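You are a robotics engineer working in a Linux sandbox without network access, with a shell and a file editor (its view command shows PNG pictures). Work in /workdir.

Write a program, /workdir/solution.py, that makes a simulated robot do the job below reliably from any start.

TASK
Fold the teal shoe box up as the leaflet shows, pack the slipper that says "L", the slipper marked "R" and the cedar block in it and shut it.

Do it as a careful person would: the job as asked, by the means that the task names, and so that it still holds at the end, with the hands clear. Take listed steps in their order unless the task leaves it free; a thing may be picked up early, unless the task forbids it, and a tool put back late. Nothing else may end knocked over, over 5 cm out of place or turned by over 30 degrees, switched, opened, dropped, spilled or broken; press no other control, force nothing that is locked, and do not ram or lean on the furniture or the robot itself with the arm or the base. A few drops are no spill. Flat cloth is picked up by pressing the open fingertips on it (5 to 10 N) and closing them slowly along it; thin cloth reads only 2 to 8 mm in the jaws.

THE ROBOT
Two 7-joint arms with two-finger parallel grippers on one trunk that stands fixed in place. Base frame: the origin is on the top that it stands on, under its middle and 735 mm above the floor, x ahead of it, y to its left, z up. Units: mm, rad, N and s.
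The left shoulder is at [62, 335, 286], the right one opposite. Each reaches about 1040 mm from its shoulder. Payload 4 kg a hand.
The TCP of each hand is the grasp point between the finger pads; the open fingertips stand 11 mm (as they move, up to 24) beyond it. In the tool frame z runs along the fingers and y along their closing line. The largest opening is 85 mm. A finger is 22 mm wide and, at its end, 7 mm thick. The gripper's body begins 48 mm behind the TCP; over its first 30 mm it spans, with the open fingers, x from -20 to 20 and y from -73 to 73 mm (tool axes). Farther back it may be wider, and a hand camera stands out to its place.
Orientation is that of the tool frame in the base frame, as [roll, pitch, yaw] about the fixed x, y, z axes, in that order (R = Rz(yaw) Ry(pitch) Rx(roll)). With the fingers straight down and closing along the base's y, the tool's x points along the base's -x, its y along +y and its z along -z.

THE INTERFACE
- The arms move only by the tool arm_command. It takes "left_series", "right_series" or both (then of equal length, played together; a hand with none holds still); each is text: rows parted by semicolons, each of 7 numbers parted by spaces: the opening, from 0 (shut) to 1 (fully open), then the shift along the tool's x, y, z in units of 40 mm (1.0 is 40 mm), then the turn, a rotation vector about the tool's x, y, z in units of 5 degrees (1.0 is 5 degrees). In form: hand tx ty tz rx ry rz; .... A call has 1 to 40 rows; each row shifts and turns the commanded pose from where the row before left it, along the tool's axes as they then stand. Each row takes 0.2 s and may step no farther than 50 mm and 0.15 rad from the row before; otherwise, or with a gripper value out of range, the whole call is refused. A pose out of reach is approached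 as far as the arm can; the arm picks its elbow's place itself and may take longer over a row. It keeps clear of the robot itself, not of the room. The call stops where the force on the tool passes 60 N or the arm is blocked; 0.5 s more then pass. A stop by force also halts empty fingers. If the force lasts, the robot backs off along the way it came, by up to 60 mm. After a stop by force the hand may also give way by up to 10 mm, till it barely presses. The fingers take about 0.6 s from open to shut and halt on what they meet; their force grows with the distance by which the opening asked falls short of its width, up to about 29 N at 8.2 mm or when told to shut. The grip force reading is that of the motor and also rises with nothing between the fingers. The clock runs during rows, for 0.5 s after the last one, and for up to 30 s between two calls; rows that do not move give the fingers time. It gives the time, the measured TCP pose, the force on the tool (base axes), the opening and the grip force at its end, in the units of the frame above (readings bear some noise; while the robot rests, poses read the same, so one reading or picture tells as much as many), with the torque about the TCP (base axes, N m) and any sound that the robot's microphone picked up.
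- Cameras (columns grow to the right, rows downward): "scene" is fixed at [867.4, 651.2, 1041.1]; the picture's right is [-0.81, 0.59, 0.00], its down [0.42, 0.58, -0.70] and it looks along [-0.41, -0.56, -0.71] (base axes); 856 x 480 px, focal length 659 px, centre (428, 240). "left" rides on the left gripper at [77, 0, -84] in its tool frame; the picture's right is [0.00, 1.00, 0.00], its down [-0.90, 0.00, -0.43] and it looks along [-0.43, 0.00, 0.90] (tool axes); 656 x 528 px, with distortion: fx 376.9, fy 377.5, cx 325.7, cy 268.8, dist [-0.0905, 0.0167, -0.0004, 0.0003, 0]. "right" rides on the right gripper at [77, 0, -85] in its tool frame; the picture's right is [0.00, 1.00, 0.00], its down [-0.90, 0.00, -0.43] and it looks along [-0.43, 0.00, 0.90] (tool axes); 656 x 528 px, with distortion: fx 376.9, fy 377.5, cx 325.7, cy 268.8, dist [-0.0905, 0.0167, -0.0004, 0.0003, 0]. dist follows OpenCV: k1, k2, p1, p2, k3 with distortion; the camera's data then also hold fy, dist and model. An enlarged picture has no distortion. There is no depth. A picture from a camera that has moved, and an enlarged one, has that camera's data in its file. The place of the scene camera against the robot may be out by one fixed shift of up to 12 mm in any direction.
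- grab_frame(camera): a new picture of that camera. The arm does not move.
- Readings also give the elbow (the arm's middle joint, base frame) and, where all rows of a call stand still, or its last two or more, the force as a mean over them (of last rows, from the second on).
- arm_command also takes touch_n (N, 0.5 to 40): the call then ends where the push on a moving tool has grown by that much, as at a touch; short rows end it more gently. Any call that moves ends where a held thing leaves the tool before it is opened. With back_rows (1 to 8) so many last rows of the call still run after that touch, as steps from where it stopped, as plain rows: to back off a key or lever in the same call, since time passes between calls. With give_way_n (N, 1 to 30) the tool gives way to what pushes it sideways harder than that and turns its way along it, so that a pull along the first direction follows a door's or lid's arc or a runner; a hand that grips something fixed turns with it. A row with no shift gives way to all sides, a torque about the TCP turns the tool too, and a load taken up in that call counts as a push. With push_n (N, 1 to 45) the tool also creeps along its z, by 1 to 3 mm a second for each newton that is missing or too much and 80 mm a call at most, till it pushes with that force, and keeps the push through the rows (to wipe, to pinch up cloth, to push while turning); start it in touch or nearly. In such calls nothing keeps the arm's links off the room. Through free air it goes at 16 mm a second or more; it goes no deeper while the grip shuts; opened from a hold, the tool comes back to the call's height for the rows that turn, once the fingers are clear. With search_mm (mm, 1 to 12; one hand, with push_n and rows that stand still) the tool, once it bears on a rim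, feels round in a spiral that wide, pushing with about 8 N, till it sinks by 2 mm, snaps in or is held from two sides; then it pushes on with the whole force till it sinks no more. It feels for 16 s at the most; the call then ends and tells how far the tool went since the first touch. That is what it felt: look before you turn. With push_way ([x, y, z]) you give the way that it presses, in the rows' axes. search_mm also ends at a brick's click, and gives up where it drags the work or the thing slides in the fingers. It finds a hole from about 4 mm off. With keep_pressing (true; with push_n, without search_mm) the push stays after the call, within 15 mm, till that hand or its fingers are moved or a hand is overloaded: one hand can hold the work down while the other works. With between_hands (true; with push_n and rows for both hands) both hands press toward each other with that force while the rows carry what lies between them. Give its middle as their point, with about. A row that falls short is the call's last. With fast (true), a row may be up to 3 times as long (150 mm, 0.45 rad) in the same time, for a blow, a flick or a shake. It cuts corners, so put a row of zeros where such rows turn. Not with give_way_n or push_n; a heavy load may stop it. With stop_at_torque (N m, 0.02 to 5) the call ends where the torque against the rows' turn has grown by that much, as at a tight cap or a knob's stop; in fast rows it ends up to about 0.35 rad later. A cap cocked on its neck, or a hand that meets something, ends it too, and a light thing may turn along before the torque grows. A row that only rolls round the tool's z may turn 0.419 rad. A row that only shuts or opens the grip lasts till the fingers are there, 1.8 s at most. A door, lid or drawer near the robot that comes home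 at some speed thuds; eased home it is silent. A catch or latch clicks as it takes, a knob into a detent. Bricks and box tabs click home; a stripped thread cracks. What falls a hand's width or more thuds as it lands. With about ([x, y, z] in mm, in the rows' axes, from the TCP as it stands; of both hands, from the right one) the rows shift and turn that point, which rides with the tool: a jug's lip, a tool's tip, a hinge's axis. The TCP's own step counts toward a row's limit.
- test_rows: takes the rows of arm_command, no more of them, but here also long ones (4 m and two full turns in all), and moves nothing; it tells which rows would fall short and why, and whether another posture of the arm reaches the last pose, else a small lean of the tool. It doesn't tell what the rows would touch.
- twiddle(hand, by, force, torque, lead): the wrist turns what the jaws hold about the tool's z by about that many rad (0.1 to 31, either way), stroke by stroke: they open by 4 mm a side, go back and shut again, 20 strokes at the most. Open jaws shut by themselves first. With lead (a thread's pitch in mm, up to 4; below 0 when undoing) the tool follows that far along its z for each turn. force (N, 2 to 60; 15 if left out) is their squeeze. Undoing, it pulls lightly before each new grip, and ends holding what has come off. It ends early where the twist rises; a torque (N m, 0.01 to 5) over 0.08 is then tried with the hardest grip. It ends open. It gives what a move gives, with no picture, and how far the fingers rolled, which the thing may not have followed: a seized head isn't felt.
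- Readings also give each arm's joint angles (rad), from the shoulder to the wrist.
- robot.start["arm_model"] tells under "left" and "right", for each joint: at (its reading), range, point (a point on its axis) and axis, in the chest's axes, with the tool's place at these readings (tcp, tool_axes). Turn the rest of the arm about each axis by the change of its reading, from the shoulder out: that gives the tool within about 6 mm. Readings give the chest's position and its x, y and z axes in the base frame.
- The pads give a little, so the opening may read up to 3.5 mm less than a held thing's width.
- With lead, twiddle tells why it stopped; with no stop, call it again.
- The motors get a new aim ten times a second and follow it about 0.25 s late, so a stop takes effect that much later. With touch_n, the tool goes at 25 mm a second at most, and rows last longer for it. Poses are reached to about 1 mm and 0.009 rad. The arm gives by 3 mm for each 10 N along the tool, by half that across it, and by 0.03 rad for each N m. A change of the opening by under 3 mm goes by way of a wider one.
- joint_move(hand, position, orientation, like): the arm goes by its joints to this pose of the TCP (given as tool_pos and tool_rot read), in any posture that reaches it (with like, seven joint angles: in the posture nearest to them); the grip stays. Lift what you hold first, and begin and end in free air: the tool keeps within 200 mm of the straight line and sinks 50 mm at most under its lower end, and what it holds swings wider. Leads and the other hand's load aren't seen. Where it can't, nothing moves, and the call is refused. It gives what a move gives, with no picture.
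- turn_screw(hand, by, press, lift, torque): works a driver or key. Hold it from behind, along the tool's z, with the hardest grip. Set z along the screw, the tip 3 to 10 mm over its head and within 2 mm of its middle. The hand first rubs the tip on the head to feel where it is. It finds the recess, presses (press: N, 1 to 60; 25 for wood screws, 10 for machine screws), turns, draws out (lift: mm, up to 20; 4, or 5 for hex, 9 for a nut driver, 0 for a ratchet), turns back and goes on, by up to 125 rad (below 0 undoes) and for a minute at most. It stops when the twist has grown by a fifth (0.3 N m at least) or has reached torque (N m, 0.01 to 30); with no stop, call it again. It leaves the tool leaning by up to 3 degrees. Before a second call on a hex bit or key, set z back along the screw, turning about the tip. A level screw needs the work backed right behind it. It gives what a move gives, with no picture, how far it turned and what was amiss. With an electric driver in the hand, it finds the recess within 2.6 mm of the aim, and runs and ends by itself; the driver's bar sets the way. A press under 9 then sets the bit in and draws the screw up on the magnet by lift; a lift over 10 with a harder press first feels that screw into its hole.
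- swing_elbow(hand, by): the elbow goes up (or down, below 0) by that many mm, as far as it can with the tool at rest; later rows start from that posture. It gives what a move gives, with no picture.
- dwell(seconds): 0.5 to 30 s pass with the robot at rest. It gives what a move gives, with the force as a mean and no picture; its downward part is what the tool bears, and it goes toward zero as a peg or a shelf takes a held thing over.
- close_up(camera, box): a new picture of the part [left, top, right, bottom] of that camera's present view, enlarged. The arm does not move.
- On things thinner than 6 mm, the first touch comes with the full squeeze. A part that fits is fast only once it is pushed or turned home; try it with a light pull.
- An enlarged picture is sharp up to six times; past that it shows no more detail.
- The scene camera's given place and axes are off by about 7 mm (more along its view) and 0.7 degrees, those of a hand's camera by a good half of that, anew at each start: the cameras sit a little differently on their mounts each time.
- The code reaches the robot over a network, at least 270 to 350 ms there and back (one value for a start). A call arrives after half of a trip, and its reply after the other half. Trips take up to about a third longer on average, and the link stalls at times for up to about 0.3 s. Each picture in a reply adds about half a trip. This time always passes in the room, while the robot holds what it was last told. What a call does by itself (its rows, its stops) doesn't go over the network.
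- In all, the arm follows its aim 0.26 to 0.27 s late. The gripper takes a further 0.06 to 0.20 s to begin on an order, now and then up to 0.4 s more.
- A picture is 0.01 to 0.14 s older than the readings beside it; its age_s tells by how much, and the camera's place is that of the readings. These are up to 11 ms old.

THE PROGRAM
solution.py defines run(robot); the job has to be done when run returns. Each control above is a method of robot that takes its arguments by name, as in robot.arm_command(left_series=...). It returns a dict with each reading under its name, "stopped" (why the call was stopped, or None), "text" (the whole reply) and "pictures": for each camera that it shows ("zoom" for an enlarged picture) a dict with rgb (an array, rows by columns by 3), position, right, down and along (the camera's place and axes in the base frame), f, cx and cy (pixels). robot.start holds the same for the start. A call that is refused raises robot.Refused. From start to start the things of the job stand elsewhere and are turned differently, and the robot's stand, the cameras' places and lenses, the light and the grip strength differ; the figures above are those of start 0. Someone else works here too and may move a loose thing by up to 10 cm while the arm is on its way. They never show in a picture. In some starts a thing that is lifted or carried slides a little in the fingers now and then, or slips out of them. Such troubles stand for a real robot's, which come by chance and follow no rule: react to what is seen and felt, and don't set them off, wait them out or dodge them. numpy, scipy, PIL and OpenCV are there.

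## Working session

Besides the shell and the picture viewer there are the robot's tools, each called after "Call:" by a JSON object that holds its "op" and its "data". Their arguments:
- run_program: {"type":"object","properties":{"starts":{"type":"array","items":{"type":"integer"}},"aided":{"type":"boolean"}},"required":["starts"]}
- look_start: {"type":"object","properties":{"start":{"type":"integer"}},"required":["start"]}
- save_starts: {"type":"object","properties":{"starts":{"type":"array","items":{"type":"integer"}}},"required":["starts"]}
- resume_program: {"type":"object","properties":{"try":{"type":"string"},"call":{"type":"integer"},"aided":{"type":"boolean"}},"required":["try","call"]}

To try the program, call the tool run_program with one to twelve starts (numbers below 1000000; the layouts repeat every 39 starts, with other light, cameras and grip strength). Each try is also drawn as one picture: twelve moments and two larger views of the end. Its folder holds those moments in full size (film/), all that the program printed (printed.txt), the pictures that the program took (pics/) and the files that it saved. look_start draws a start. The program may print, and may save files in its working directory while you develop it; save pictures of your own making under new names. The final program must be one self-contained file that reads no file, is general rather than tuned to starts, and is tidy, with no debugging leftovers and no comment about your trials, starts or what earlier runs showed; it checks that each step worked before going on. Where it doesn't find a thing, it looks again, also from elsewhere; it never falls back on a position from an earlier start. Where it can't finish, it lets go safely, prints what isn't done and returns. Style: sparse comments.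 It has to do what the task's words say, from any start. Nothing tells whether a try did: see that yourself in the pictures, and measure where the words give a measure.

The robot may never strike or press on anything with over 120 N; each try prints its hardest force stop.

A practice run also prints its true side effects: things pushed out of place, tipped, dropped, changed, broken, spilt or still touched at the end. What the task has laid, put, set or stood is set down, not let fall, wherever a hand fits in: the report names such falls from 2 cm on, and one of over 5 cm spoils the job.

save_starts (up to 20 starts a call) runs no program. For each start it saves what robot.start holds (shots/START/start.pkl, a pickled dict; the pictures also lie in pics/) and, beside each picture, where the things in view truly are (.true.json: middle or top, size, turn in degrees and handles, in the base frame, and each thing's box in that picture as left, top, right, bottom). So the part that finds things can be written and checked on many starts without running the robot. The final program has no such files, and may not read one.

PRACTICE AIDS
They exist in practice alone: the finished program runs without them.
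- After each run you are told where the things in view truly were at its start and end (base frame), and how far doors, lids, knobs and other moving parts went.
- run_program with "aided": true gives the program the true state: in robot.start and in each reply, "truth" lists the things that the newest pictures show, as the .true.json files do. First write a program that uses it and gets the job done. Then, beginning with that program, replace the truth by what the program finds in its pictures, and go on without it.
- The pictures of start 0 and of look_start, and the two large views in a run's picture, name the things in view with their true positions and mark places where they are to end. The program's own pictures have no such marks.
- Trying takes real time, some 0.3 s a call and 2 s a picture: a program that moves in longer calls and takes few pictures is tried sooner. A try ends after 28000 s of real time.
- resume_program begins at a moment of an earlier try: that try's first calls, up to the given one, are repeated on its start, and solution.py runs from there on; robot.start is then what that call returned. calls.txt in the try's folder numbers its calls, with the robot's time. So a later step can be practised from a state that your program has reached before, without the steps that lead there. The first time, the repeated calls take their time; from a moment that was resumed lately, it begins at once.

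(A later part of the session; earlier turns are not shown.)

```bash
cd /workdir && ls -la . src dev && wc -l src/*.py && cat src/a_core.py src/b_arm.py
```

```text
.:
total 140
drwxr-xr-x  9 agent agent  4096 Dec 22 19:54 .
drwxr-xr-x 22 root  root   4096 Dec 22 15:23 ..
-rw-r--r--  1 agent agent  2077 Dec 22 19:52 chk.py
drwxr-xr-x  2 agent agent  4096 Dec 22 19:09 dev
-rw-r--r--  1 agent agent  8053 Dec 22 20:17 fake.py
-rw-r--r--  1 agent agent   649 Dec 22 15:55 fitk.py
-rw-r--r--  1 agent agent   189 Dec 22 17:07 last.sh
-rw-r--r--  1 agent agent     0 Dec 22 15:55 log.txt
-rw-r--r--  1 agent agent   117 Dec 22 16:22 mk.sh
-rw-r--r--  1 agent agent   539 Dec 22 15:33 mont.py
-rw-r--r--  1 agent agent   166 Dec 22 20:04 off.py
drwxr-xr-x  3 agent agent  4096 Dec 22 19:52 old
drwxr-xr-x  2 agent agent  4096 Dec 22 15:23 pics
-rw-r--r--  1 agent agent  1550 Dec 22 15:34 rect.py
drwxr-xr-x 43 agent agent  4096 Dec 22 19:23 runs
drwxr-xr-x 41 agent agent  4096 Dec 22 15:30 shots
-rw-r--r--  1 agent agent 54943 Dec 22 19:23 solution.py
drwxr-xr-x  2 agent agent  4096 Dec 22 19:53 src
drwxr-xr-x  3 agent agent  4096 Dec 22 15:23 start0
-rw-r--r--  1 agent agent   740 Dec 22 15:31 tab.py
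-rw-r--r--  1 agent agent   720 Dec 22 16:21 top.py
-rw-r--r--  1 agent agent     0 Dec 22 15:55 trace.txt

dev:
total 120
drwxr-xr-x 2 agent agent  4096 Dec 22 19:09 .
drwxr-xr-x 9 agent agent  4096 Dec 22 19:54 ..
-rw-r--r-- 1 agent agent  9193 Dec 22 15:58 base.py
-rw-r--r-- 1 agent agent  1548 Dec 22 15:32 e1.py
-rw-r--r-- 1 agent agent   743 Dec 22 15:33 e2.py
-rw-r--r-- 1 agent agent  1625 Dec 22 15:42 e3.py
-rw-r--r-- 1 agent agent  1330 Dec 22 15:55 e4.py
-rw-r--r-- 1 agent agent  2355 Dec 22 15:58 e5.py
-rw-r--r-- 1 agent agent   272 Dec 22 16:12 e6.py
-rw-r--r-- 1 agent agent   319 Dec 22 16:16 e7.py
-rw-r--r-- 1 agent agent    62 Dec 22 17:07 e8.py
-rw-r--r-- 1 agent agent   612 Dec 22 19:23 e9.py
-rw-r--r-- 1 agent agent  1420 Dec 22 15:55 kin.py
-rw-r--r-- 1 agent agent  4367 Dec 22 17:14 lab.py
-rw-r--r-- 1 agent agent 14431 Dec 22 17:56 ops.py
-rw-r--r-- 1 agent agent 15045 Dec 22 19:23 ops2.py
-rw-r--r-- 1 agent agent 15655 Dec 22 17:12 ops_old.py
-rw-r--r-- 1 agent agent  1604 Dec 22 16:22 start0.py

src:
total 104
drwxr-xr-x 2 agent agent  4096 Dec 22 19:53 .
drwxr-xr-x 9 agent agent  4096 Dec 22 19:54 ..
-rw-r--r-- 1 agent agent  4146 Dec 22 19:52 a_core.py
-rw-r--r-- 1 agent agent  9618 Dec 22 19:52 b_arm.py
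-rw-r--r-- 1 agent agent  4587 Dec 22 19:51 c_blank.py
-rw-r--r-- 1 agent agent  8816 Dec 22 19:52 d_see.py
-rw-r--r-- 1 agent agent  8085 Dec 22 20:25 e_plan.py
-rw-r--r-- 1 agent agent 13140 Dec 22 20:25 f_bench.py
-rw-r--r-- 1 agent agent 25655 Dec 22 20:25 g_steps.py
-rw-r--r-- 1 agent agent  2715 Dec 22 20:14 h_main.py
  158 src/a_core.py
  188 src/b_arm.py
   98 src/c_blank.py
  172 src/d_see.py
  148 src/e_plan.py
  259 src/f_bench.py
  581 src/g_steps.py
   59 src/h_main.py
 1663 total
"""Folds the shoe box, packs the two slippers and the cedar block, and shuts the lid."""
import itertools
import re
from collections import namedtuple
from functools import cached_property

import cv2
import numpy as np
from scipy.ndimage import map_coordinates
from scipy.optimize import least_squares
from scipy.spatial.distance import cdist
from scipy.spatial.transform import Rotation

EX, EY, EZ = np.eye(3)
HANDS = ('left', 'right')
SIDES = (1, -1)
STROKE = 85.0

Pose = namedtuple('Pose', 'p R gap')


class Failed(Exception):
    pass


# ---------------------------------------------------------------- geometry

def vec(*values):
    return np.array(values, float)


def unit(v):
    return np.asarray(v, float) / np.linalg.norm(v)


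def cos(deg):
    return np.cos(np.radians(deg))


def sin(deg):
    return np.sin(np.radians(deg))


def bearing(v):
    return float(np.degrees(np.arctan2(v[1], v[0])))


def wrap(deg):
    return (deg + 180) % 360 - 180


def turn(axis, deg):
    x, y, z = axis
    cross = np.array([[0, -z, y], [z, 0, -x], [-y, x, 0]])
    return np.eye(3) + sin(deg) * cross + (1 - cos(deg)) * (cross @ cross)


def rotvec(R):
    return Rotation.from_matrix(R).as_rotvec()


def other(hand):
    return HANDS[hand == 'left']


def tip_length(gap):
    return np.interp(gap, np.linspace(0, STROKE, 5), [24.5, 24.3, 22.3, 18, 11])


def attitude(camera, lean=0, toward=0):
    """Fingers down with the camera at that bearing, then the wrist leant toward another bearing."""
    return turn(turn(EZ, toward) @ EY, lean) @ turn(EZ, camera) @ np.diag([1.0, -1, -1])


def tip_at(point, R, gap=0, offset=(0, 0, 0)):
    """The pose that puts the fingertips' middle, or a point offset from it, on this point."""
    return Pose(point - R @ (offset + EZ * tip_length(gap)), R, gap)


def tip_of(pose):
    return pose.p + pose.R[:, 2] * tip_length(pose.gap)


def moved(pose, by=(0, 0, 0), gap=None):
    return Pose(pose.p + by, pose.R, pose.gap if gap is None else gap)


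def raised(pose, height):
    return moved(pose, EZ * (height - tip_of(pose)[2]))


def above(pose, height):
    return raised(pose, max(height, tip_of(pose)[2]))


def drawn_back(pose, by, gap=None):
    return moved(pose, -by * pose.R[:, 2], gap)


def swung(pose, pivot, deg):
    R = turn(EY, deg)
    return Pose(pivot + R @ (pose.p - pivot), R @ pose.R, pose.gap)


def steps_between(a, b, step, swing):
    angle = np.arccos(np.clip(((a.R * b.R).sum() - 1) / 2, -1, 1))
    far = max(np.linalg.norm(b.p - a.p) / step, angle / swing)
    return max(1, int(np.ceil(far - 1e-6)))


def blend(a, b, n):
    spin = rotvec(a.R.T @ b.R)
    return [Pose(a.p + (b.p - a.p) * t, a.R @ Rotation.from_rotvec(spin * t).as_matrix(), b.gap)
            for t in np.arange(1, n + 1) / n]


def densify(path, step, swing):
    return path[:1] + [pose for a, b in zip(path, path[1:]) for pose in blend(a, b, steps_between(a, b, step, swing))]


def sketch(path):
    """The path in a few evenly spread poses."""
    kept = path[:1]
    for pose in densify(path, 30, 0.12):
        if steps_between(kept[-1], pose, 45, 0.2) > 1:
            kept.append(pose)
    return kept + path[-1:]


class Place:
    """Where a thing stands on the table; maps its own frame to the base frame."""

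    def __init__(self, x, y, angle, z=0):
        self.c, self.angle, self.R = vec(x, y, z), float(angle), turn(EZ, angle)

    def __call__(self, what):
        if isinstance(what, Pose):
            return Pose(self(what.p), self.R @ what.R, what.gap)
        if isinstance(what, list):
            return [self(item) for item in what]
        return what @ self.R.T + self.c

    def local(self, what):
        if isinstance(what, Pose):
            return Pose(self.local(what.p), self.R.T @ what.R, what.gap)
        return (what - self.c) @ self.R

    def apart(self, place):
        return np.linalg.norm(place.c - self.c) + 2 * abs(wrap(place.angle - self.angle))

    def toward(self, place, share):
        x, y, _ = self.c + share * (place.c - self.c)
        return Place(x, y, self.angle + share * wrap(place.angle - self.angle))


WORLD = Place(0, 0, 0)


# ---------------------------------------------------------------- arms

# Balls (x, y, z, radius) in the tool frame that cover the hand, its camera and the wrist.
HAND_BALLS = np.array([
    [0, 0, -112, 46], [70, 0, -100, 30], [0, 38, -66, 25], [0, -38, -66, 25],
    [0, 0, -170, 45], [0, 0, -240, 45], [0, 0, -309, 55],
    [0, 20, -40, 20], [0, -20, -40, 20], [0, 0, -12, 15], [0, 0, 12, 13]], float)
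LINK_RADII = vec(55, 55, 60, 50, 48, 48, 48)
RADII = np.r_[LINK_RADII, HAND_BALLS[:, 3]]
BULKY = len(RADII) - 4
WRIST = 309.5
ROWS = 40
POST = np.array([[0, 0, z, 55 if z < 120 else 25] for z in range(30, 900, 30)], float)
COLUMNS = np.array([[60, 330 * s, z, 50] for s in SIDES for z in range(20, 300, 45)], float)
FIXTURES = np.vstack([POST, COLUMNS])


class Arm:
    """Kinematics of one arm, worked out for many postures at once."""

    def __init__(self, start, hand):
        model, chest = start['arm_model'][hand], np.array(start['chest position'])
        self.at, self.range = np.array(model['at']), np.array(model['range'])
        self.points = np.array(model['point']) + chest
        self.axes = np.array([unit(a) for a in model['axis']])
        self.cross = np.array([np.cross(np.eye(3), a) for a in self.axes])
        self.tcp = np.array(model['tcp']) + chest
        self.tool = Rotation.from_matrix(np.array(model['tool_axes']).T).as_matrix()
        self.shoulder = vec(*self.points[0, :2], self.points[1, 2])

    def forward(self, q):
        d = (q - self.at)[:, :, None, None]
        joints = np.eye(3) + np.sin(d) * self.cross + (1 - np.cos(d)) * (self.cross @ self.cross)
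        R, shift = np.eye(3), np.zeros(3)
        points, axes = np.empty((2, len(q), 7, 3))
        for i in range(7):
            points[:, i], axes[:, i] = R @ self.points[i] + shift, R @ self.axes[i]
            R = R @ joints[:, i]
            shift = points[:, i] - R @ self.points[i]
        return R @ self.tcp + shift, R @ self.tool, points, axes

    def inverse(self, q, p, R, rounds):
        for _ in range(rounds):
            tcp, tool, points, axes = self.forward(q)
            twist = 0.5 * np.cross(tool, R, axis=1).sum(2)
            error = np.hstack([(p - tcp) / 300, twist])
            J = np.concatenate([np.cross(axes, tcp[:, None] - points) / 300, axes], 2)
            step = (J @ np.linalg.solve(J.transpose(0, 2, 1) @ J + 1e-4 * np.eye(6), error[..., None]))[..., 0]
            q = q + step / np.maximum(1, np.abs(step).max(1, keepdims=True) / 0.4)
        return q, np.abs(error).max(1)

    def balls(self, q):
        tcp, tool, points, _ = self.forward(q)
        shoulder, elbow, wrist = points[:, [1]], points[:, [3]], points[:, [5]]
        upper = shoulder + (elbow - shoulder) * vec(0.55, 0.78, 1)[:, None]
        lower = elbow + (wrist - elbow) * vec(0.2, 0.4, 0.6, 0.8)[:, None]
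        centres = np.concatenate([upper, lower, tcp[:, None] + HAND_BALLS[:, :3] @ tool.transpose(0, 2, 1)], 1)
        return np.dstack([centres, np.tile(RADII, (len(q), 1))])

    def in_reach(self, path):
        far = [np.linalg.norm(pose.p - WRIST * pose.R[:, 2] - self.shoulder) for pose in path]
        return min(far) > 250 and max(far) < 730

    def follow(self, q, paths):
        """For each start posture and path: its slack to the joint limits (rad), its balls and its last posture."""
        slack, balls = np.full(len(q), 9.0), []
        for i in range(max(map(len, paths))):
            poses = [path[min(i, len(path) - 1)] for path in paths]
            q, error = self.inverse(q, np.array([a.p for a in poses]), np.array([a.R for a in poses]), 4)
            balls.append(self.balls(q))
            room = np.minimum(q - self.range[:, 0], self.range[:, 1] - q)
            room[:, 3] = np.minimum(2 * room[:, 3], 0.6 * (q[:, 3] - 0.2))
            elbow = (balls[-1][:, 2, 2] - 250) / 400
            slack = np.minimum.reduce([slack, room.min(1), elbow, np.where(error > 0.01, -1, 9)])
        return slack, np.stack(balls, 1), q

    def postures(self, paths):
        """The best elbow-up posture to begin each path in, with its slack and its balls."""
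        seeds = []
        for path, swivel in itertools.product(paths, (0, -0.6, 0.6)):
            reach = path[0].p - WRIST * path[0].R[:, 2] - self.shoulder
            seeds.append([np.radians(bearing(reach)) * self.axes[0, 2] + 0.8 * swivel, 0.5, swivel, 1.7, 0, 0.9, 0])
        q, tries = np.array(seeds), [path for path in paths for _ in range(3)]
        p, R = np.array([path[0].p for path in tries]), np.array([path[0].R for path in tries])
        off = self.forward(q)[1].transpose(0, 2, 1) @ R
        q[:, 6] = np.arctan2(off[:, 1, 0] - off[:, 0, 1], off[:, 0, 0] + off[:, 1, 1]) * (self.axes[6] @ self.tool[:, 2])
        q = (self.inverse(q, p, R, 12)[0] + np.pi) % (2 * np.pi) - np.pi
        slack, balls, _ = self.follow(q, tries)
        merit = np.minimum(slack, 0.4) + balls[:, 0, 2, 2] / 2000
        best = merit.reshape(-1, 3).argmax(1) + 3 * np.arange(len(paths))
        return q[best], slack[best], balls[best]


def clearance(balls, others):
    """Least gap between two sets of balls."""
    a, b = balls.reshape(-1, 4), others.reshape(-1, 4)
    return (cdist(a[:, :3], b[:, :3]) - a[:, 3:] - b[:, 3]).min()


class Rig:
    """Moves the arms through absolute poses and keeps the latest readings."""

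    def __init__(self, robot):
        self.robot = robot
        self.arm = {hand: Arm(robot.start, hand) for hand in HANDS}
        self.pose, self.force, self.joints, self.clicks = {}, {}, {}, 0
        self.read(robot.start)
        self.aim = {hand: moved(pose, gap=min(pose.gap, STROKE)) for hand, pose in self.pose.items()}
        self.unsure = set()

    def read(self, reply):
        for hand in HANDS:
            R = Rotation.from_euler('xyz', reply[hand + '_tool_rot']).as_matrix()
            self.pose[hand] = Pose(vec(*reply[hand + '_tool_pos']), R, reply[hand + '_width'])
            self.force[hand] = vec(*reply[hand + '_contact_force'])
            self.joints[hand] = vec(*reply[hand + '_joint angles'])
        self.clicks += sum(sounds.count('click') for sounds in re.findall('heard:.*', reply.get('text', '')))
        return reply

    def balls(self, hand):
        return self.arm[hand].balls(self.joints[hand][None])[0]

    def tip(self, hand):
        return tip_of(self.pose[hand])

    def play(self, paths, step=40, swing=0.13, carrying=False, **options):
        """Runs each hand through its poses, in step with the other; returns why it stopped short, or None."""
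        rows = {hand: [self.aim[hand]] for hand in paths}
        for i in range(max(map(len, paths.values()))):
            goal = {hand: path[min(i, len(path) - 1)] for hand, path in paths.items()}
            n = max(steps_between(rows[hand][-1], goal[hand], step, swing) for hand in paths)
            for hand in paths:
                rows[hand] += blend(rows[hand][-1], goal[hand], n)
        count = max(map(len, rows.values())) - 1
        series = {hand + '_series': '; '.join(map(self.row, poses, poses[1:ROWS + 1])) for hand, poses in rows.items()}
        stopped = self.read(self.robot.arm_command(**series, **options))['stopped']
        at_row = re.search(r'row (\d+)', stopped or '')
        done = min(int(at_row.group(1)) if at_row else ROWS, count)
        for hand in paths:
            self.aim[hand] = self.aim_after(hand, rows[hand][done], stopped, options)
        if stopped and (carrying or 'left the tool' not in stopped):
            return stopped
        if done == count and not stopped:
            return None
        return self.play({hand: poses[done + (not stopped):] for hand, poses in rows.items()}, step, swing, carrying, **options)

    @staticmethod
    def row(a, b):
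        values = [np.clip(b.gap / STROKE, 0, 1), *(a.R.T @ (b.p - a.p) / 40), *(np.degrees(rotvec(a.R.T @ b.R)) / 5)]
        return ' '.join(f'{v:.5f}' for v in values)

    def aim_after(self, hand, asked, stopped, options):
        pose = self.pose[hand]
        if stopped or 'push_n' in options:
            self.unsure.add(hand)
        if stopped:
            return moved(pose, gap=asked.gap)
        if 'push_n' in options:
            way = asked.R @ options['push_way']
            give = 0.15 * (1 + options['push_way'][2] ** 2) * max(0, -self.force[hand] @ way)
            return moved(asked, way * ((pose.p - asked.p) @ way + give))
        return asked

    def move(self, hand, *path, **options):
        return self.play({hand: list(path)}, **options)

    def grip(self, gap, *hands):
        """Sets the openings and returns the narrowest that came of it."""
        self.play({hand: [moved(self.aim[hand], gap=gap)] * 2 for hand in hands})
        return min(self.pose[hand].gap for hand in hands)

    def push(self, hand, way, newtons, path=None, keep=False):
        way = [float(v) for v in self.aim[hand].R.T @ way]
        return self.move(hand, *(path or [self.aim[hand]] * 5), push_n=newtons, push_way=way, keep_pressing=keep)

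    def jump(self, hand, pose, posture):
        """Goes to the pose by the joints; returns whether it got there."""
        try:
            reply = self.robot.joint_move(hand=hand, position=pose.p.tolist(), like=posture.tolist(),
                                          orientation=Rotation.from_matrix(pose.R).as_euler('xyz').tolist())
        except self.robot.Refused:
            return False
        stopped = self.read(reply)['stopped']
        self.unsure.discard(hand)
        self.aim[hand] = self.aim_after(hand, moved(pose, gap=self.aim[hand].gap), stopped, {})
        return not stopped
```

```bash
cd /workdir && cat src/c_blank.py src/d_see.py
```

```text
# ---------------------------------------------------------------- the blank

# The box's frame: x toward the front wall, z up. Each panel has its parent, a point on its crease,
# the way it lies from that crease when flat, and its outline. Folding the box up turns each by +90 degrees.
HALF_DEPTH, HALF_WIDTH, HEIGHT, CARD = 74.0, 108.0, 73.0, 3.0
EAR_CREASE, WING_CREASE, LID_DEPTH, FLAP_DEPTH = 105.0, 97.5, 145.0, 70.0
Panel = namedtuple('Panel', 'parent pivot axis outline')


def mirrored(half):
    return half + [(x, -y) for x, y in half[::-1]]


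def at_height(outline, z):
    return np.array([(x, y, z) for x, y in outline], float)


def cut_blank():
    panels = {
        'base': (None, (0, 0), (1, 0), mirrored([(74, 108), (-74, 108)])),
        'front': ('base', (74, 0), (1, 0), mirrored([(136, 2), (139, 8), (147, 11), (147, 106), (74, 106)])),
        'back': ('base', (-74, 0), (-1, 0), mirrored([(-74, 106), (-147, 106)])),
        'lid': ('back', (-147, 0), (-1, 0), mirrored([(-147, 99), (-292, 99)])),
        'flap': ('lid', (-292, 0), (-1, 0), mirrored([(-292, 93), (-342, 93), (-356, 87), (-362, 73)]))}
    ear = [(144, 105), (141, 150), (127, 175), (81, 175), (77, 171), (77, 105)]
    for s in SIDES:
        for name, parent, crease, outline in (
                ('front ear', 'front', 105, ear),
                ('back ear', 'back', 105, [(-x, y) for x, y in ear[::-1]]),
                ('outer', 'base', 108, [(75, 108), (75, 181), (-75, 181), (-75, 108)]),
                ('top', ('outer', s), 181, [(71, 181), (71, 188), (-71, 188), (-71, 181)]),
                ('inner', ('top', s), 188, [(70.5, 188), (68, 260), (53, 260), (52, 263), (26, 263), (25, 260), (-25, 260),
                                            (-26, 263), (-52, 263), (-53, 260), (-68, 260), (-70.5, 188)]),
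                ('wing', 'lid', 97.5, [(-149, 97.5), (-155, 118), (-165, 130), (-178, 141), (-212, 161), (-263, 161),
                                       (-285, 100), (-285, 97.5)])):
            panels[name, s] = (parent, (0, s * crease), (0, s), [(x, s * y) for x, y in outline][::s])
    return {name: Panel(parent, vec(*pivot, CARD / 2), np.cross(vec(*way, 0), EZ), at_height(outline, CARD / 2))
            for name, (parent, pivot, way, outline) in panels.items()}


PANELS = cut_blank()


def fold(angles):
    """Each panel's rotation and shift in the box's frame at these crease angles."""
    frames = {'base': (np.eye(3), np.zeros(3))}
    for name, panel in PANELS.items():
        if panel.parent:
            R, shift = frames[panel.parent]
            own = R @ turn(panel.axis, angles.get(name, 0))
            frames[name] = own, shift + (R - own) @ panel.pivot
    return frames


def outlines(angles):
    return [PANELS[name].outline @ R.T + shift for name, (R, shift) in fold(angles).items()]


def edge_weights(faces, spacing):
    """The matrix that turns the faces' corners into points along their edges, and the face of each point."""
    rows, owners, first = [], [], 0
    corners = np.eye(sum(map(len, faces)))
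    for k, face in enumerate(faces):
        for i, j in enumerate(np.roll(range(len(face)), -1)):
            n = int(np.linalg.norm(face[j] - face[i]) / spacing) + 1
            t = (np.arange(n)[:, None] + 0.5) / n
            rows.append((1 - t) * corners[first + i] + t * corners[first + j])
            owners += [k] * n
        first += len(face)
    return np.vstack(rows), np.array(owners)


def scatter(faces):
    """Points on the edges of the faces and within them."""
    weights, owners = edge_weights(faces, 35)
    edge = weights @ np.vstack(faces)
    middles = np.array([face.mean(0) for face in faces])
    return np.vstack([*faces, edge, (edge + middles[owners])[::3] / 2, middles])


def slipper_faces():
    sole = mirrored([(76, 5), (74, 14), (69, 22), (58, 28), (40, 30), (15, 28), (2, 23), (-10, 19), (-55, 20),
                     (-66, 17), (-73, 10), (-76, 3)])
    arch = [(32, 0.2), (31, 0.55), (20, 0.88), (0, 1), (-20, 0.88), (-31, 0.55), (-32, 0.2)]
    strap = [np.array([(20, y, 33 * z), (51, y, 25 * z), (51, v, 25 * w), (20, v, 33 * w)])
             for (y, z), (v, w) in zip(arch, arch[1:])]
    return [at_height(sole, 5)] + strap


def block_faces():
    low, high = (at_height(mirrored([(30, 15), (-30, 15)]), z) for z in (1, 16))
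    return [high] + [np.array([low[i - 1], low[i], high[i], high[i - 1]]) for i in range(4)]


Shape = namedtuple('Shape', 'colour faces')
BLANK, SLIPPER, BLOCK = Shape('teal', outlines({})), Shape('black', slipper_faces()), Shape('cedar', block_faces())


# ---------------------------------------------------------------- seeing

SPHERE = np.array([unit(v) for v in itertools.product((-1, 0, 1), repeat=3) if any(v)])
BRIDGED = {'teal': 7, 'black': 13, 'cedar': 4}
MOUNT_ERROR = vec(5, 5, 5, 0.5, 0.5, 0.5)


def paint(shape, polygons):
    mask = np.zeros(shape, np.uint8)
    for polygon in polygons:
        cv2.fillPoly(mask, [np.int32(np.clip(polygon, -5000, 5000) * 8)], 1, shift=3)
    return mask


def disc(pixels):
    size = 2 * int(pixels / 2) + 1
    return cv2.getStructuringElement(cv2.MORPH_ELLIPSE, (size, size))


class View:
    """One picture: its camera, its colour masks, and the pixels that the robot leaves open."""

    def __init__(self, picture, error, blockers, target):
        self.error = error
        self.origin = vec(*picture['position'])
        self.axes = np.array([picture[axis] for axis in ('right', 'down', 'along')]).T
        self.focal = vec(picture['f'], picture.get('fy', picture['f']))
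        self.centre = vec(picture['cx'], picture['cy']) - 0.5
        self.grain = np.linalg.norm(target - self.origin) / self.focal[0]
        rgb = np.float32(picture['rgb'])
        if picture.get('dist') is not None:
            lens = np.vstack([np.c_[np.diag(self.focal), self.centre], EZ])
            rgb = cv2.undistort(rgb, lens, vec(*picture['dist']))
        rgb = cv2.GaussianBlur(rgb, (0, 0), 0.8) + 8
        few = rgb[::4, ::4].reshape(-1, 3)
        plain = few[few[:, 1] / few[:, 0] <= max(1.2, (few[:, 1] / few[:, 0]).min())]
        rgb /= np.median(plain[plain[:, 1] >= np.percentile(plain[:, 1], 60)], axis=0)
        self.light = rgb.max(2)
        green, blue = np.log(rgb[..., 1] / rgb[..., 0]), np.log(rgb[..., 2] / rgb[..., 0])
        masks = {'teal': (green > 0.22) & (blue < green + 0.35),
                 'black': (self.light < 0.42) & (np.abs(green) < 0.22),
                 'cedar': (green < -0.22) & (blue > 2.3 * green)}
        self.masks = {colour: self.bridge(np.uint8(mask), colour) for colour, mask in masks.items()}
        hulls = [cv2.convexHull(np.float32(self.pixels(cloud)))[:, 0] for cloud in blockers
                 if ((cloud - self.origin) @ self.axes[:, 2]).max() > 10]
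        self.open = 1 - paint(self.light.shape, hulls)
        self.fields = {}

    def bridge(self, mask, colour):
        return cv2.morphologyEx(mask, cv2.MORPH_CLOSE, disc(BRIDGED[colour] / self.grain))

    def pixels(self, points):
        local = ((points - self.origin) @ self.axes - self.error[:3])
        local = local + np.cross(local, np.radians(self.error[3:]))
        return local[..., :2] / np.maximum(local[..., 2:], 5) * self.focal + self.centre

    def sample(self, image, points, outside=0.0):
        return map_coordinates(image, np.moveaxis(self.pixels(points), -1, 0)[::-1], float, order=1, cval=outside)

    def draw(self, faces):
        corners = self.pixels(np.vstack(faces))
        return paint(self.light.shape, np.split(corners, np.cumsum([len(face) for face in faces[:-1]])))

    def evidence(self, colour):
        return (2 * np.float32(self.masks[colour]) - 1) * self.open

    def support(self, colour, faces):
        """The area (mm²) of the faces that shows their colour, less the area that shows another."""
        seen = self.draw(faces) & self.open
        return (2 * cv2.countNonZero(seen & self.masks[colour]) - cv2.countNonZero(seen)) * self.grain ** 2

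    def rim(self, colour, faces, weights, owners):
        """Of the points along the edges, those on the visible silhouette, each with its step to the visible side."""
        points = weights @ np.vstack(faces)
        normals = np.array([unit(np.cross(face, np.roll(face, -1, 0)).sum(0)) for face in faces])[owners]
        rays = self.origin - points
        facing = (normals * rays).sum(1) / np.linalg.norm(rays, axis=1)
        inner = cv2.erode(self.bridge(self.draw(faces), colour), disc(5))
        keep = (self.sample(self.open & (1 - inner), points) > 0.99) & (np.abs(facing) > 0.12)
        return weights[keep], (normals * np.sign(facing)[:, None] * CARD / 2)[keep]

    def offsets(self, colour, points):
        """How far (mm) each point lies outside the patches of that colour."""
        if colour not in self.fields:
            mask = self.masks[colour]
            field = cv2.distanceTransform(1 - mask, cv2.DIST_L2, 5) - cv2.distanceTransform(mask, cv2.DIST_L2, 5)
            self.fields[colour] = cv2.GaussianBlur(np.clip(field - 0.5 * np.sign(field), -999, 999), (0, 0), 1)
        at = self.pixels(points).T[::-1]
        return map_coordinates(self.fields[colour], at, float, order=1, mode='nearest') * self.grain


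def support(views, colour, faces):
    return sum(view.support(colour, faces) for view in views)


def fit(views, colour, model, guess, spread, reaches=(8, 4, 2)):
    """Adjusts the model's values till its silhouette lies on the colour's edges; also gives the share that does."""
    weights, owners = edge_weights(model(guess), 7)
    change = np.zeros(len(guess))

    def offsets(change):
        corners = np.vstack(model(guess + spread * change))
        return np.concatenate([view.offsets(colour, picks @ corners + steps) for view, (picks, steps) in zip(views, rims)])

    def misfit(change, reach):
        off = offsets(change)
        return np.r_[0.3 * off / np.hypot(1, off / reach), change]

    for reach in reaches:
        faces = model(guess + spread * change)
        rims = [view.rim(colour, faces, weights, owners) for view in views]
        change = least_squares(misfit, change, args=(reach,), max_nfev=12, ftol=1e-3).x
    off = offsets(change)
    return guess + spread * change, (np.abs(off) < 3).sum() / max(len(off), 15)


def spot(views, shape, count, grid, middle=(300, 0), size=(450, 900)):
    """Rough places of flat things of that shape, found in the views as laid onto the table."""
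    xs, ys = (np.arange(m - s, m + s, grid) for m, s in zip(middle, size))
    table = np.stack(np.broadcast_arrays(xs[None], ys[:, None], np.vstack(shape.faces)[:, 2].mean()), -1)
    votes = sum(view.sample(view.evidence(shape.colour), table) for view in views)
    ground = np.float32(votes / np.maximum(1, sum(view.sample(view.open, table) for view in views)))
    half = int((np.linalg.norm(np.vstack(shape.faces), axis=1).max() + 20) / grid)
    ground = np.pad(ground, half)
    angles, scores = np.arange(-180, 180, 6), []
    for angle in angles:
        inside = paint((2 * half + 1,) * 2, [face[:, :2] / grid + half for face in Place(0, 0, angle)(shape.faces)])
        around = cv2.dilate(inside, disc(32 / grid)) - inside
        template = np.float32(inside / inside.sum() - around / around.sum()) / 2
        scores.append(cv2.matchTemplate(ground, template, cv2.TM_CCORR))
    best, which, found = np.max(scores, 0), np.argmax(scores, 0), []
    for _ in range(count):
        row, column = np.unravel_index(best.argmax(), best.shape)
        found.append((best[row, column], Place(xs[column], ys[row], angles[which[row, column]])))
        cv2.circle(best, (int(column), int(row)), int(55 / grid), -1, -1)
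    return found


class Eyes:
    """Takes views, with each camera's mount error as far as it is known."""

    def __init__(self, rig):
        self.rig = rig
        self.errors = {camera: np.zeros(6) for camera in HANDS + ('scene',)}

    def blockers(self, camera):
        balls, clouds = [FIXTURES], []
        for hand, pose in self.rig.pose.items():
            arm = self.rig.balls(hand)
            balls += [arm[:len(LINK_RADII)] if hand == camera else arm, [(arm[0] + [*self.rig.arm[hand].shoulder, 60]) / 2]]
            gap, tip = pose.gap / 2, tip_length(pose.gap)
            sections = (14, (gap - 3, gap + 15), tip + 2), (23, (gap - 3, gap + 34), tip - 42), (24, (0, 80), -55)
            finger = np.array([(x * s, y, z) for s in SIDES for x, ys, z in sections for y in ys])
            clouds += [pose.p + (finger * vec(1, s, 1)) @ pose.R.T for s in SIDES]
        return clouds + [ball[:3] + (ball[3] + 14) * SPHERE for ball in np.vstack(balls)]

    def view(self, camera, target):
        picture = self.rig.robot.grab_frame(camera=camera)['pictures'][camera]
        return View(picture, self.errors[camera], self.blockers(camera), target)

    def calibrate(self, views, place):
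        """Finds the hand cameras' mount errors together with the place of the flat blank."""
        def model(values):
            for hand, error in zip(HANDS, values[3:].reshape(2, 6)):
                self.errors[hand][:] = error
            return Place(*values[:3])(BLANK.faces)

        guess = np.r_[place.c[:2], place.angle, np.zeros(12)]
        values, share = fit(views, 'teal', model, guess, np.r_[30, 30, 10, MOUNT_ERROR, MOUNT_ERROR], (30, 15, 6, 3, 2))
        return Place(*values[:3]), share
```

```bash
cd /workdir && cat src/e_plan.py
```

```text
# ---------------------------------------------------------------- planning

Choice = namedtuple('Choice', 'hand key strokes posture merit balls')
Way = namedtuple('Way', 'poses by_rows room balls')
GOOD, FAIR = 0.2, 0.12


class Role(dict):
    """What one hand has to do: lists of strokes, any of which would serve, the preferred ones first."""

    def __init__(self, ways=(), hands=HANDS):
        super().__init__(ways)
        self.hands = hands

    @cached_property
    def sketches(self):
        return {key: sketch(sum(strokes, [])) for key, strokes in self.items()}


class Planner:
    """Shares out roles between the hands and brings the hands to where their roles begin."""

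    def __init__(self, rig):
        self.rig = rig
        self.span = (0, 0)
        self.widen(COLUMNS, 110)
        for hand in HANDS:
            self.widen(rig.balls(hand), 45)

    def widen(self, points, margin):
        """The arms keep within the width of the room that is known to be free."""
        self.span = min(self.span[0], points[:, 1].min() - margin), max(self.span[1], points[:, 1].max() + margin)

    def room(self, balls, obstacles):
        return min(clearance(balls, obstacles), (balls[..., 1] - balls[..., 3]).min() - self.span[0] + 15,
                   self.span[1] + 15 - (balls[..., 1] + balls[..., 3]).max())

    def options(self, hand, role, place, obstacles):
        arm = self.rig.arm[hand]
        paths = {key: place(poses) for key, poses in role.sketches.items()}
        ranked = [(rank, key) for rank, key in enumerate(role) if hand in role.hands and arm.in_reach(paths[key])]
        if not ranked:
            return []
        found = []
        for (rank, key), posture, slack, balls in zip(ranked, *arm.postures([paths[key] for _, key in ranked])):
            merit = min(slack, self.room(balls[:, :BULKY], obstacles) / 80, 1.5 * GOOD)
            merit -= 0.05 * rank / len(role) + 0.004 * np.abs(posture - self.rig.joints[hand]).max()
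            found.append(Choice(hand, key, role[key], posture, merit, balls))
        return sorted(found, key=lambda choice: -choice.merit)

    def cast(self, variants, place, obstacles=FIXTURES, hands=HANDS):
        """The best merit among the variants (of one role or two), with a choice for each role."""
        best = (-9, None)
        for roles, hand in itertools.product(variants, hands):
            firsts = self.options(hand, roles[0], place, obstacles)
            if not firsts or firsts[0].merit < best[0]:
                continue
            if len(roles) == 1:
                best = (firsts[0].merit, firsts[:1])
                continue
            for a, b in itertools.product(firsts, self.options(other(hand), roles[1], place, obstacles)):
                bonus = 0.05 * (a.merit + b.merit - 0.5)
                if min(a.merit, b.merit) + bonus > best[0]:
                    merit = min(a.merit, b.merit, (clearance(a.balls, b.balls) - 6) / 80) + bonus
                    best = max(best, (merit, [a, b]), key=lambda found: found[0])
        return best

    def route(self, hand, a, b, posture, bulge):
        """A way between two poses on which the wrist winds as it must to end in that posture."""
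        q = self.rig.joints[hand]
        n = int(max(np.abs(posture - q).max() / 0.4, np.linalg.norm(b.p - a.p) / 130, np.linalg.norm(bulge) / 40)) + 1
        t = np.arange(1, n)[:, None] / n
        tools = self.rig.arm[hand].forward(q + (posture - q) * t)[1]
        return [a] + [Pose(p, R, b.gap) for p, R in zip(a.p + (b.p - a.p) * t + bulge * sin(180 * t), tools)] + [b]

    def way(self, choice, place, obstacles, partner):
        """The lowest clear way to the choice's first pose, by rows if these leave the arm fit for its strokes."""
        hand, path = choice.hand, place(sketch(sum(choice.strokes, [])))
        arm, here, start = self.rig.arm[hand], self.rig.aim[hand], self.rig.joints[hand]
        around = np.vstack([obstacles, self.rig.balls(other(hand))])
        enough = min(20, self.room(self.rig.balls(hand), around), self.room(choice.balls[0], obstacles)) - 3
        ways, outward = [], EY * np.sign(arm.shoulder[1])
        for height, bulge in ((0, 0 * EX), (240, 0 * EX), (330, 0 * EX), (240, 110 * EX), (240, 90 * outward), (330, 180 * EX)):
            up, over = above(here, height), above(path[0], height)
            poses = self.route(hand, up, over, choice.posture, bulge) + path[:1]
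            (slack,), (balls,), q = arm.follow(start[None], [densify([here] + poses, 45, 0.3)])
            (later,), (working,), _ = arm.follow(q, [path])
            merit = min(later, self.room(working[:, :BULKY], np.vstack([FIXTURES, partner])) / 80)
            if slack > 0 and merit > min(FAIR, choice.merit - 0.05):
                ways.append(Way(poses, True, self.room(balls, around) - enough, balls))
                if ways[-1].room >= 0:
                    return ways[-1]
        for height in (330, 240):
            up, over = above(here, height), above(path[0], height)
            ends = arm.inverse(np.array([start, choice.posture]), np.array([up.p, over.p]), np.array([up.R, over.R]), 8)[0]
            balls = arm.balls(np.vstack([np.linspace(*ends, 14), choice.posture]))
            ways.append(Way([up, over, path[0]], False, min(0, self.room(balls, around) - enough) - 8, balls))
        return max(ways, key=lambda way: way.room)

    def travel(self, choice, way):
        rig, hand = self.rig, choice.hand
        up, over, there = way.poses[0], way.poses[-2], way.poses[-1]
        if way.by_rows:
            rig.move(hand, *way.poses, step=48, swing=0.148)
        else:
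            rig.move(hand, up, step=48)
            if rig.jump(hand, over, choice.posture) or rig.jump(hand, there, choice.posture):
                rig.move(hand, there, step=48)

    def arrive(self, choice, pose):
        rig, hand = self.rig, choice.hand
        near = steps_between(rig.pose[hand], pose, 6, 0.05) == 1
        if (not near or hand in rig.unsure) and not rig.jump(hand, pose, rig.joints[hand] if near else choice.posture) and not near:
            raise Failed(f'the {hand} hand cannot get to its place')
        if abs(rig.pose[hand].gap - pose.gap) > 3:
            rig.grip(pose.gap, hand)

    def park(self, hand, obstacles):
        y = self.rig.arm[hand].shoulder[1]
        role = Role({(x, dy, camera): [[tip_at(vec(x, y + np.sign(y) * dy, 340), attitude(camera), self.rig.aim[hand].gap)]]
                     for dy in (150, 40) for x in (400,) for camera in (0, 90, -90)})
        self.enter(self.cast([[role]], WORLD, obstacles, [hand])[1], WORLD, obstacles, busy=True)

    def enter(self, choices, place, obstacles, busy=False):
        """Brings the hands to their first poses; a hand that is not busy makes way if need be."""
        def way(choice):
            partner = [c.balls.reshape(-1, 4) for c in choices if c is not choice] or [FIXTURES]
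            return self.way(choice, place, obstacles, self.rig.balls(other(choice.hand)) if busy else partner[0])

        if not choices:
            raise Failed('it is out of reach')
        idle = other(choices[0].hand)
        if len(choices) == 1 and not busy and clearance(choices[0].balls, self.rig.balls(idle)) < 50:
            self.park(idle, obstacles)
        ways = {choice.hand: way(choice) for choice in choices}
        if (len(ways) == 2 and all(w.by_rows and w.room >= 0 for w in ways.values())
                and clearance(*(w.balls for w in ways.values())) > 15):
            self.rig.play({hand: densify([self.rig.aim[hand]] + w.poses, 47, 0.145)[1:] for hand, w in ways.items()}, 48, 0.148)
        else:
            first, *rest = sorted(choices, key=lambda choice: -ways[choice.hand].room)
            if not busy and clearance(ways[first.hand].balls[1:], self.rig.balls(other(first.hand))) < 15:
                self.park(other(first.hand), obstacles)
            for choice in [first] + rest:
                self.travel(choice, way(choice))
        for choice in choices:
            self.arrive(choice, place(choice.strokes[0][0]))
```

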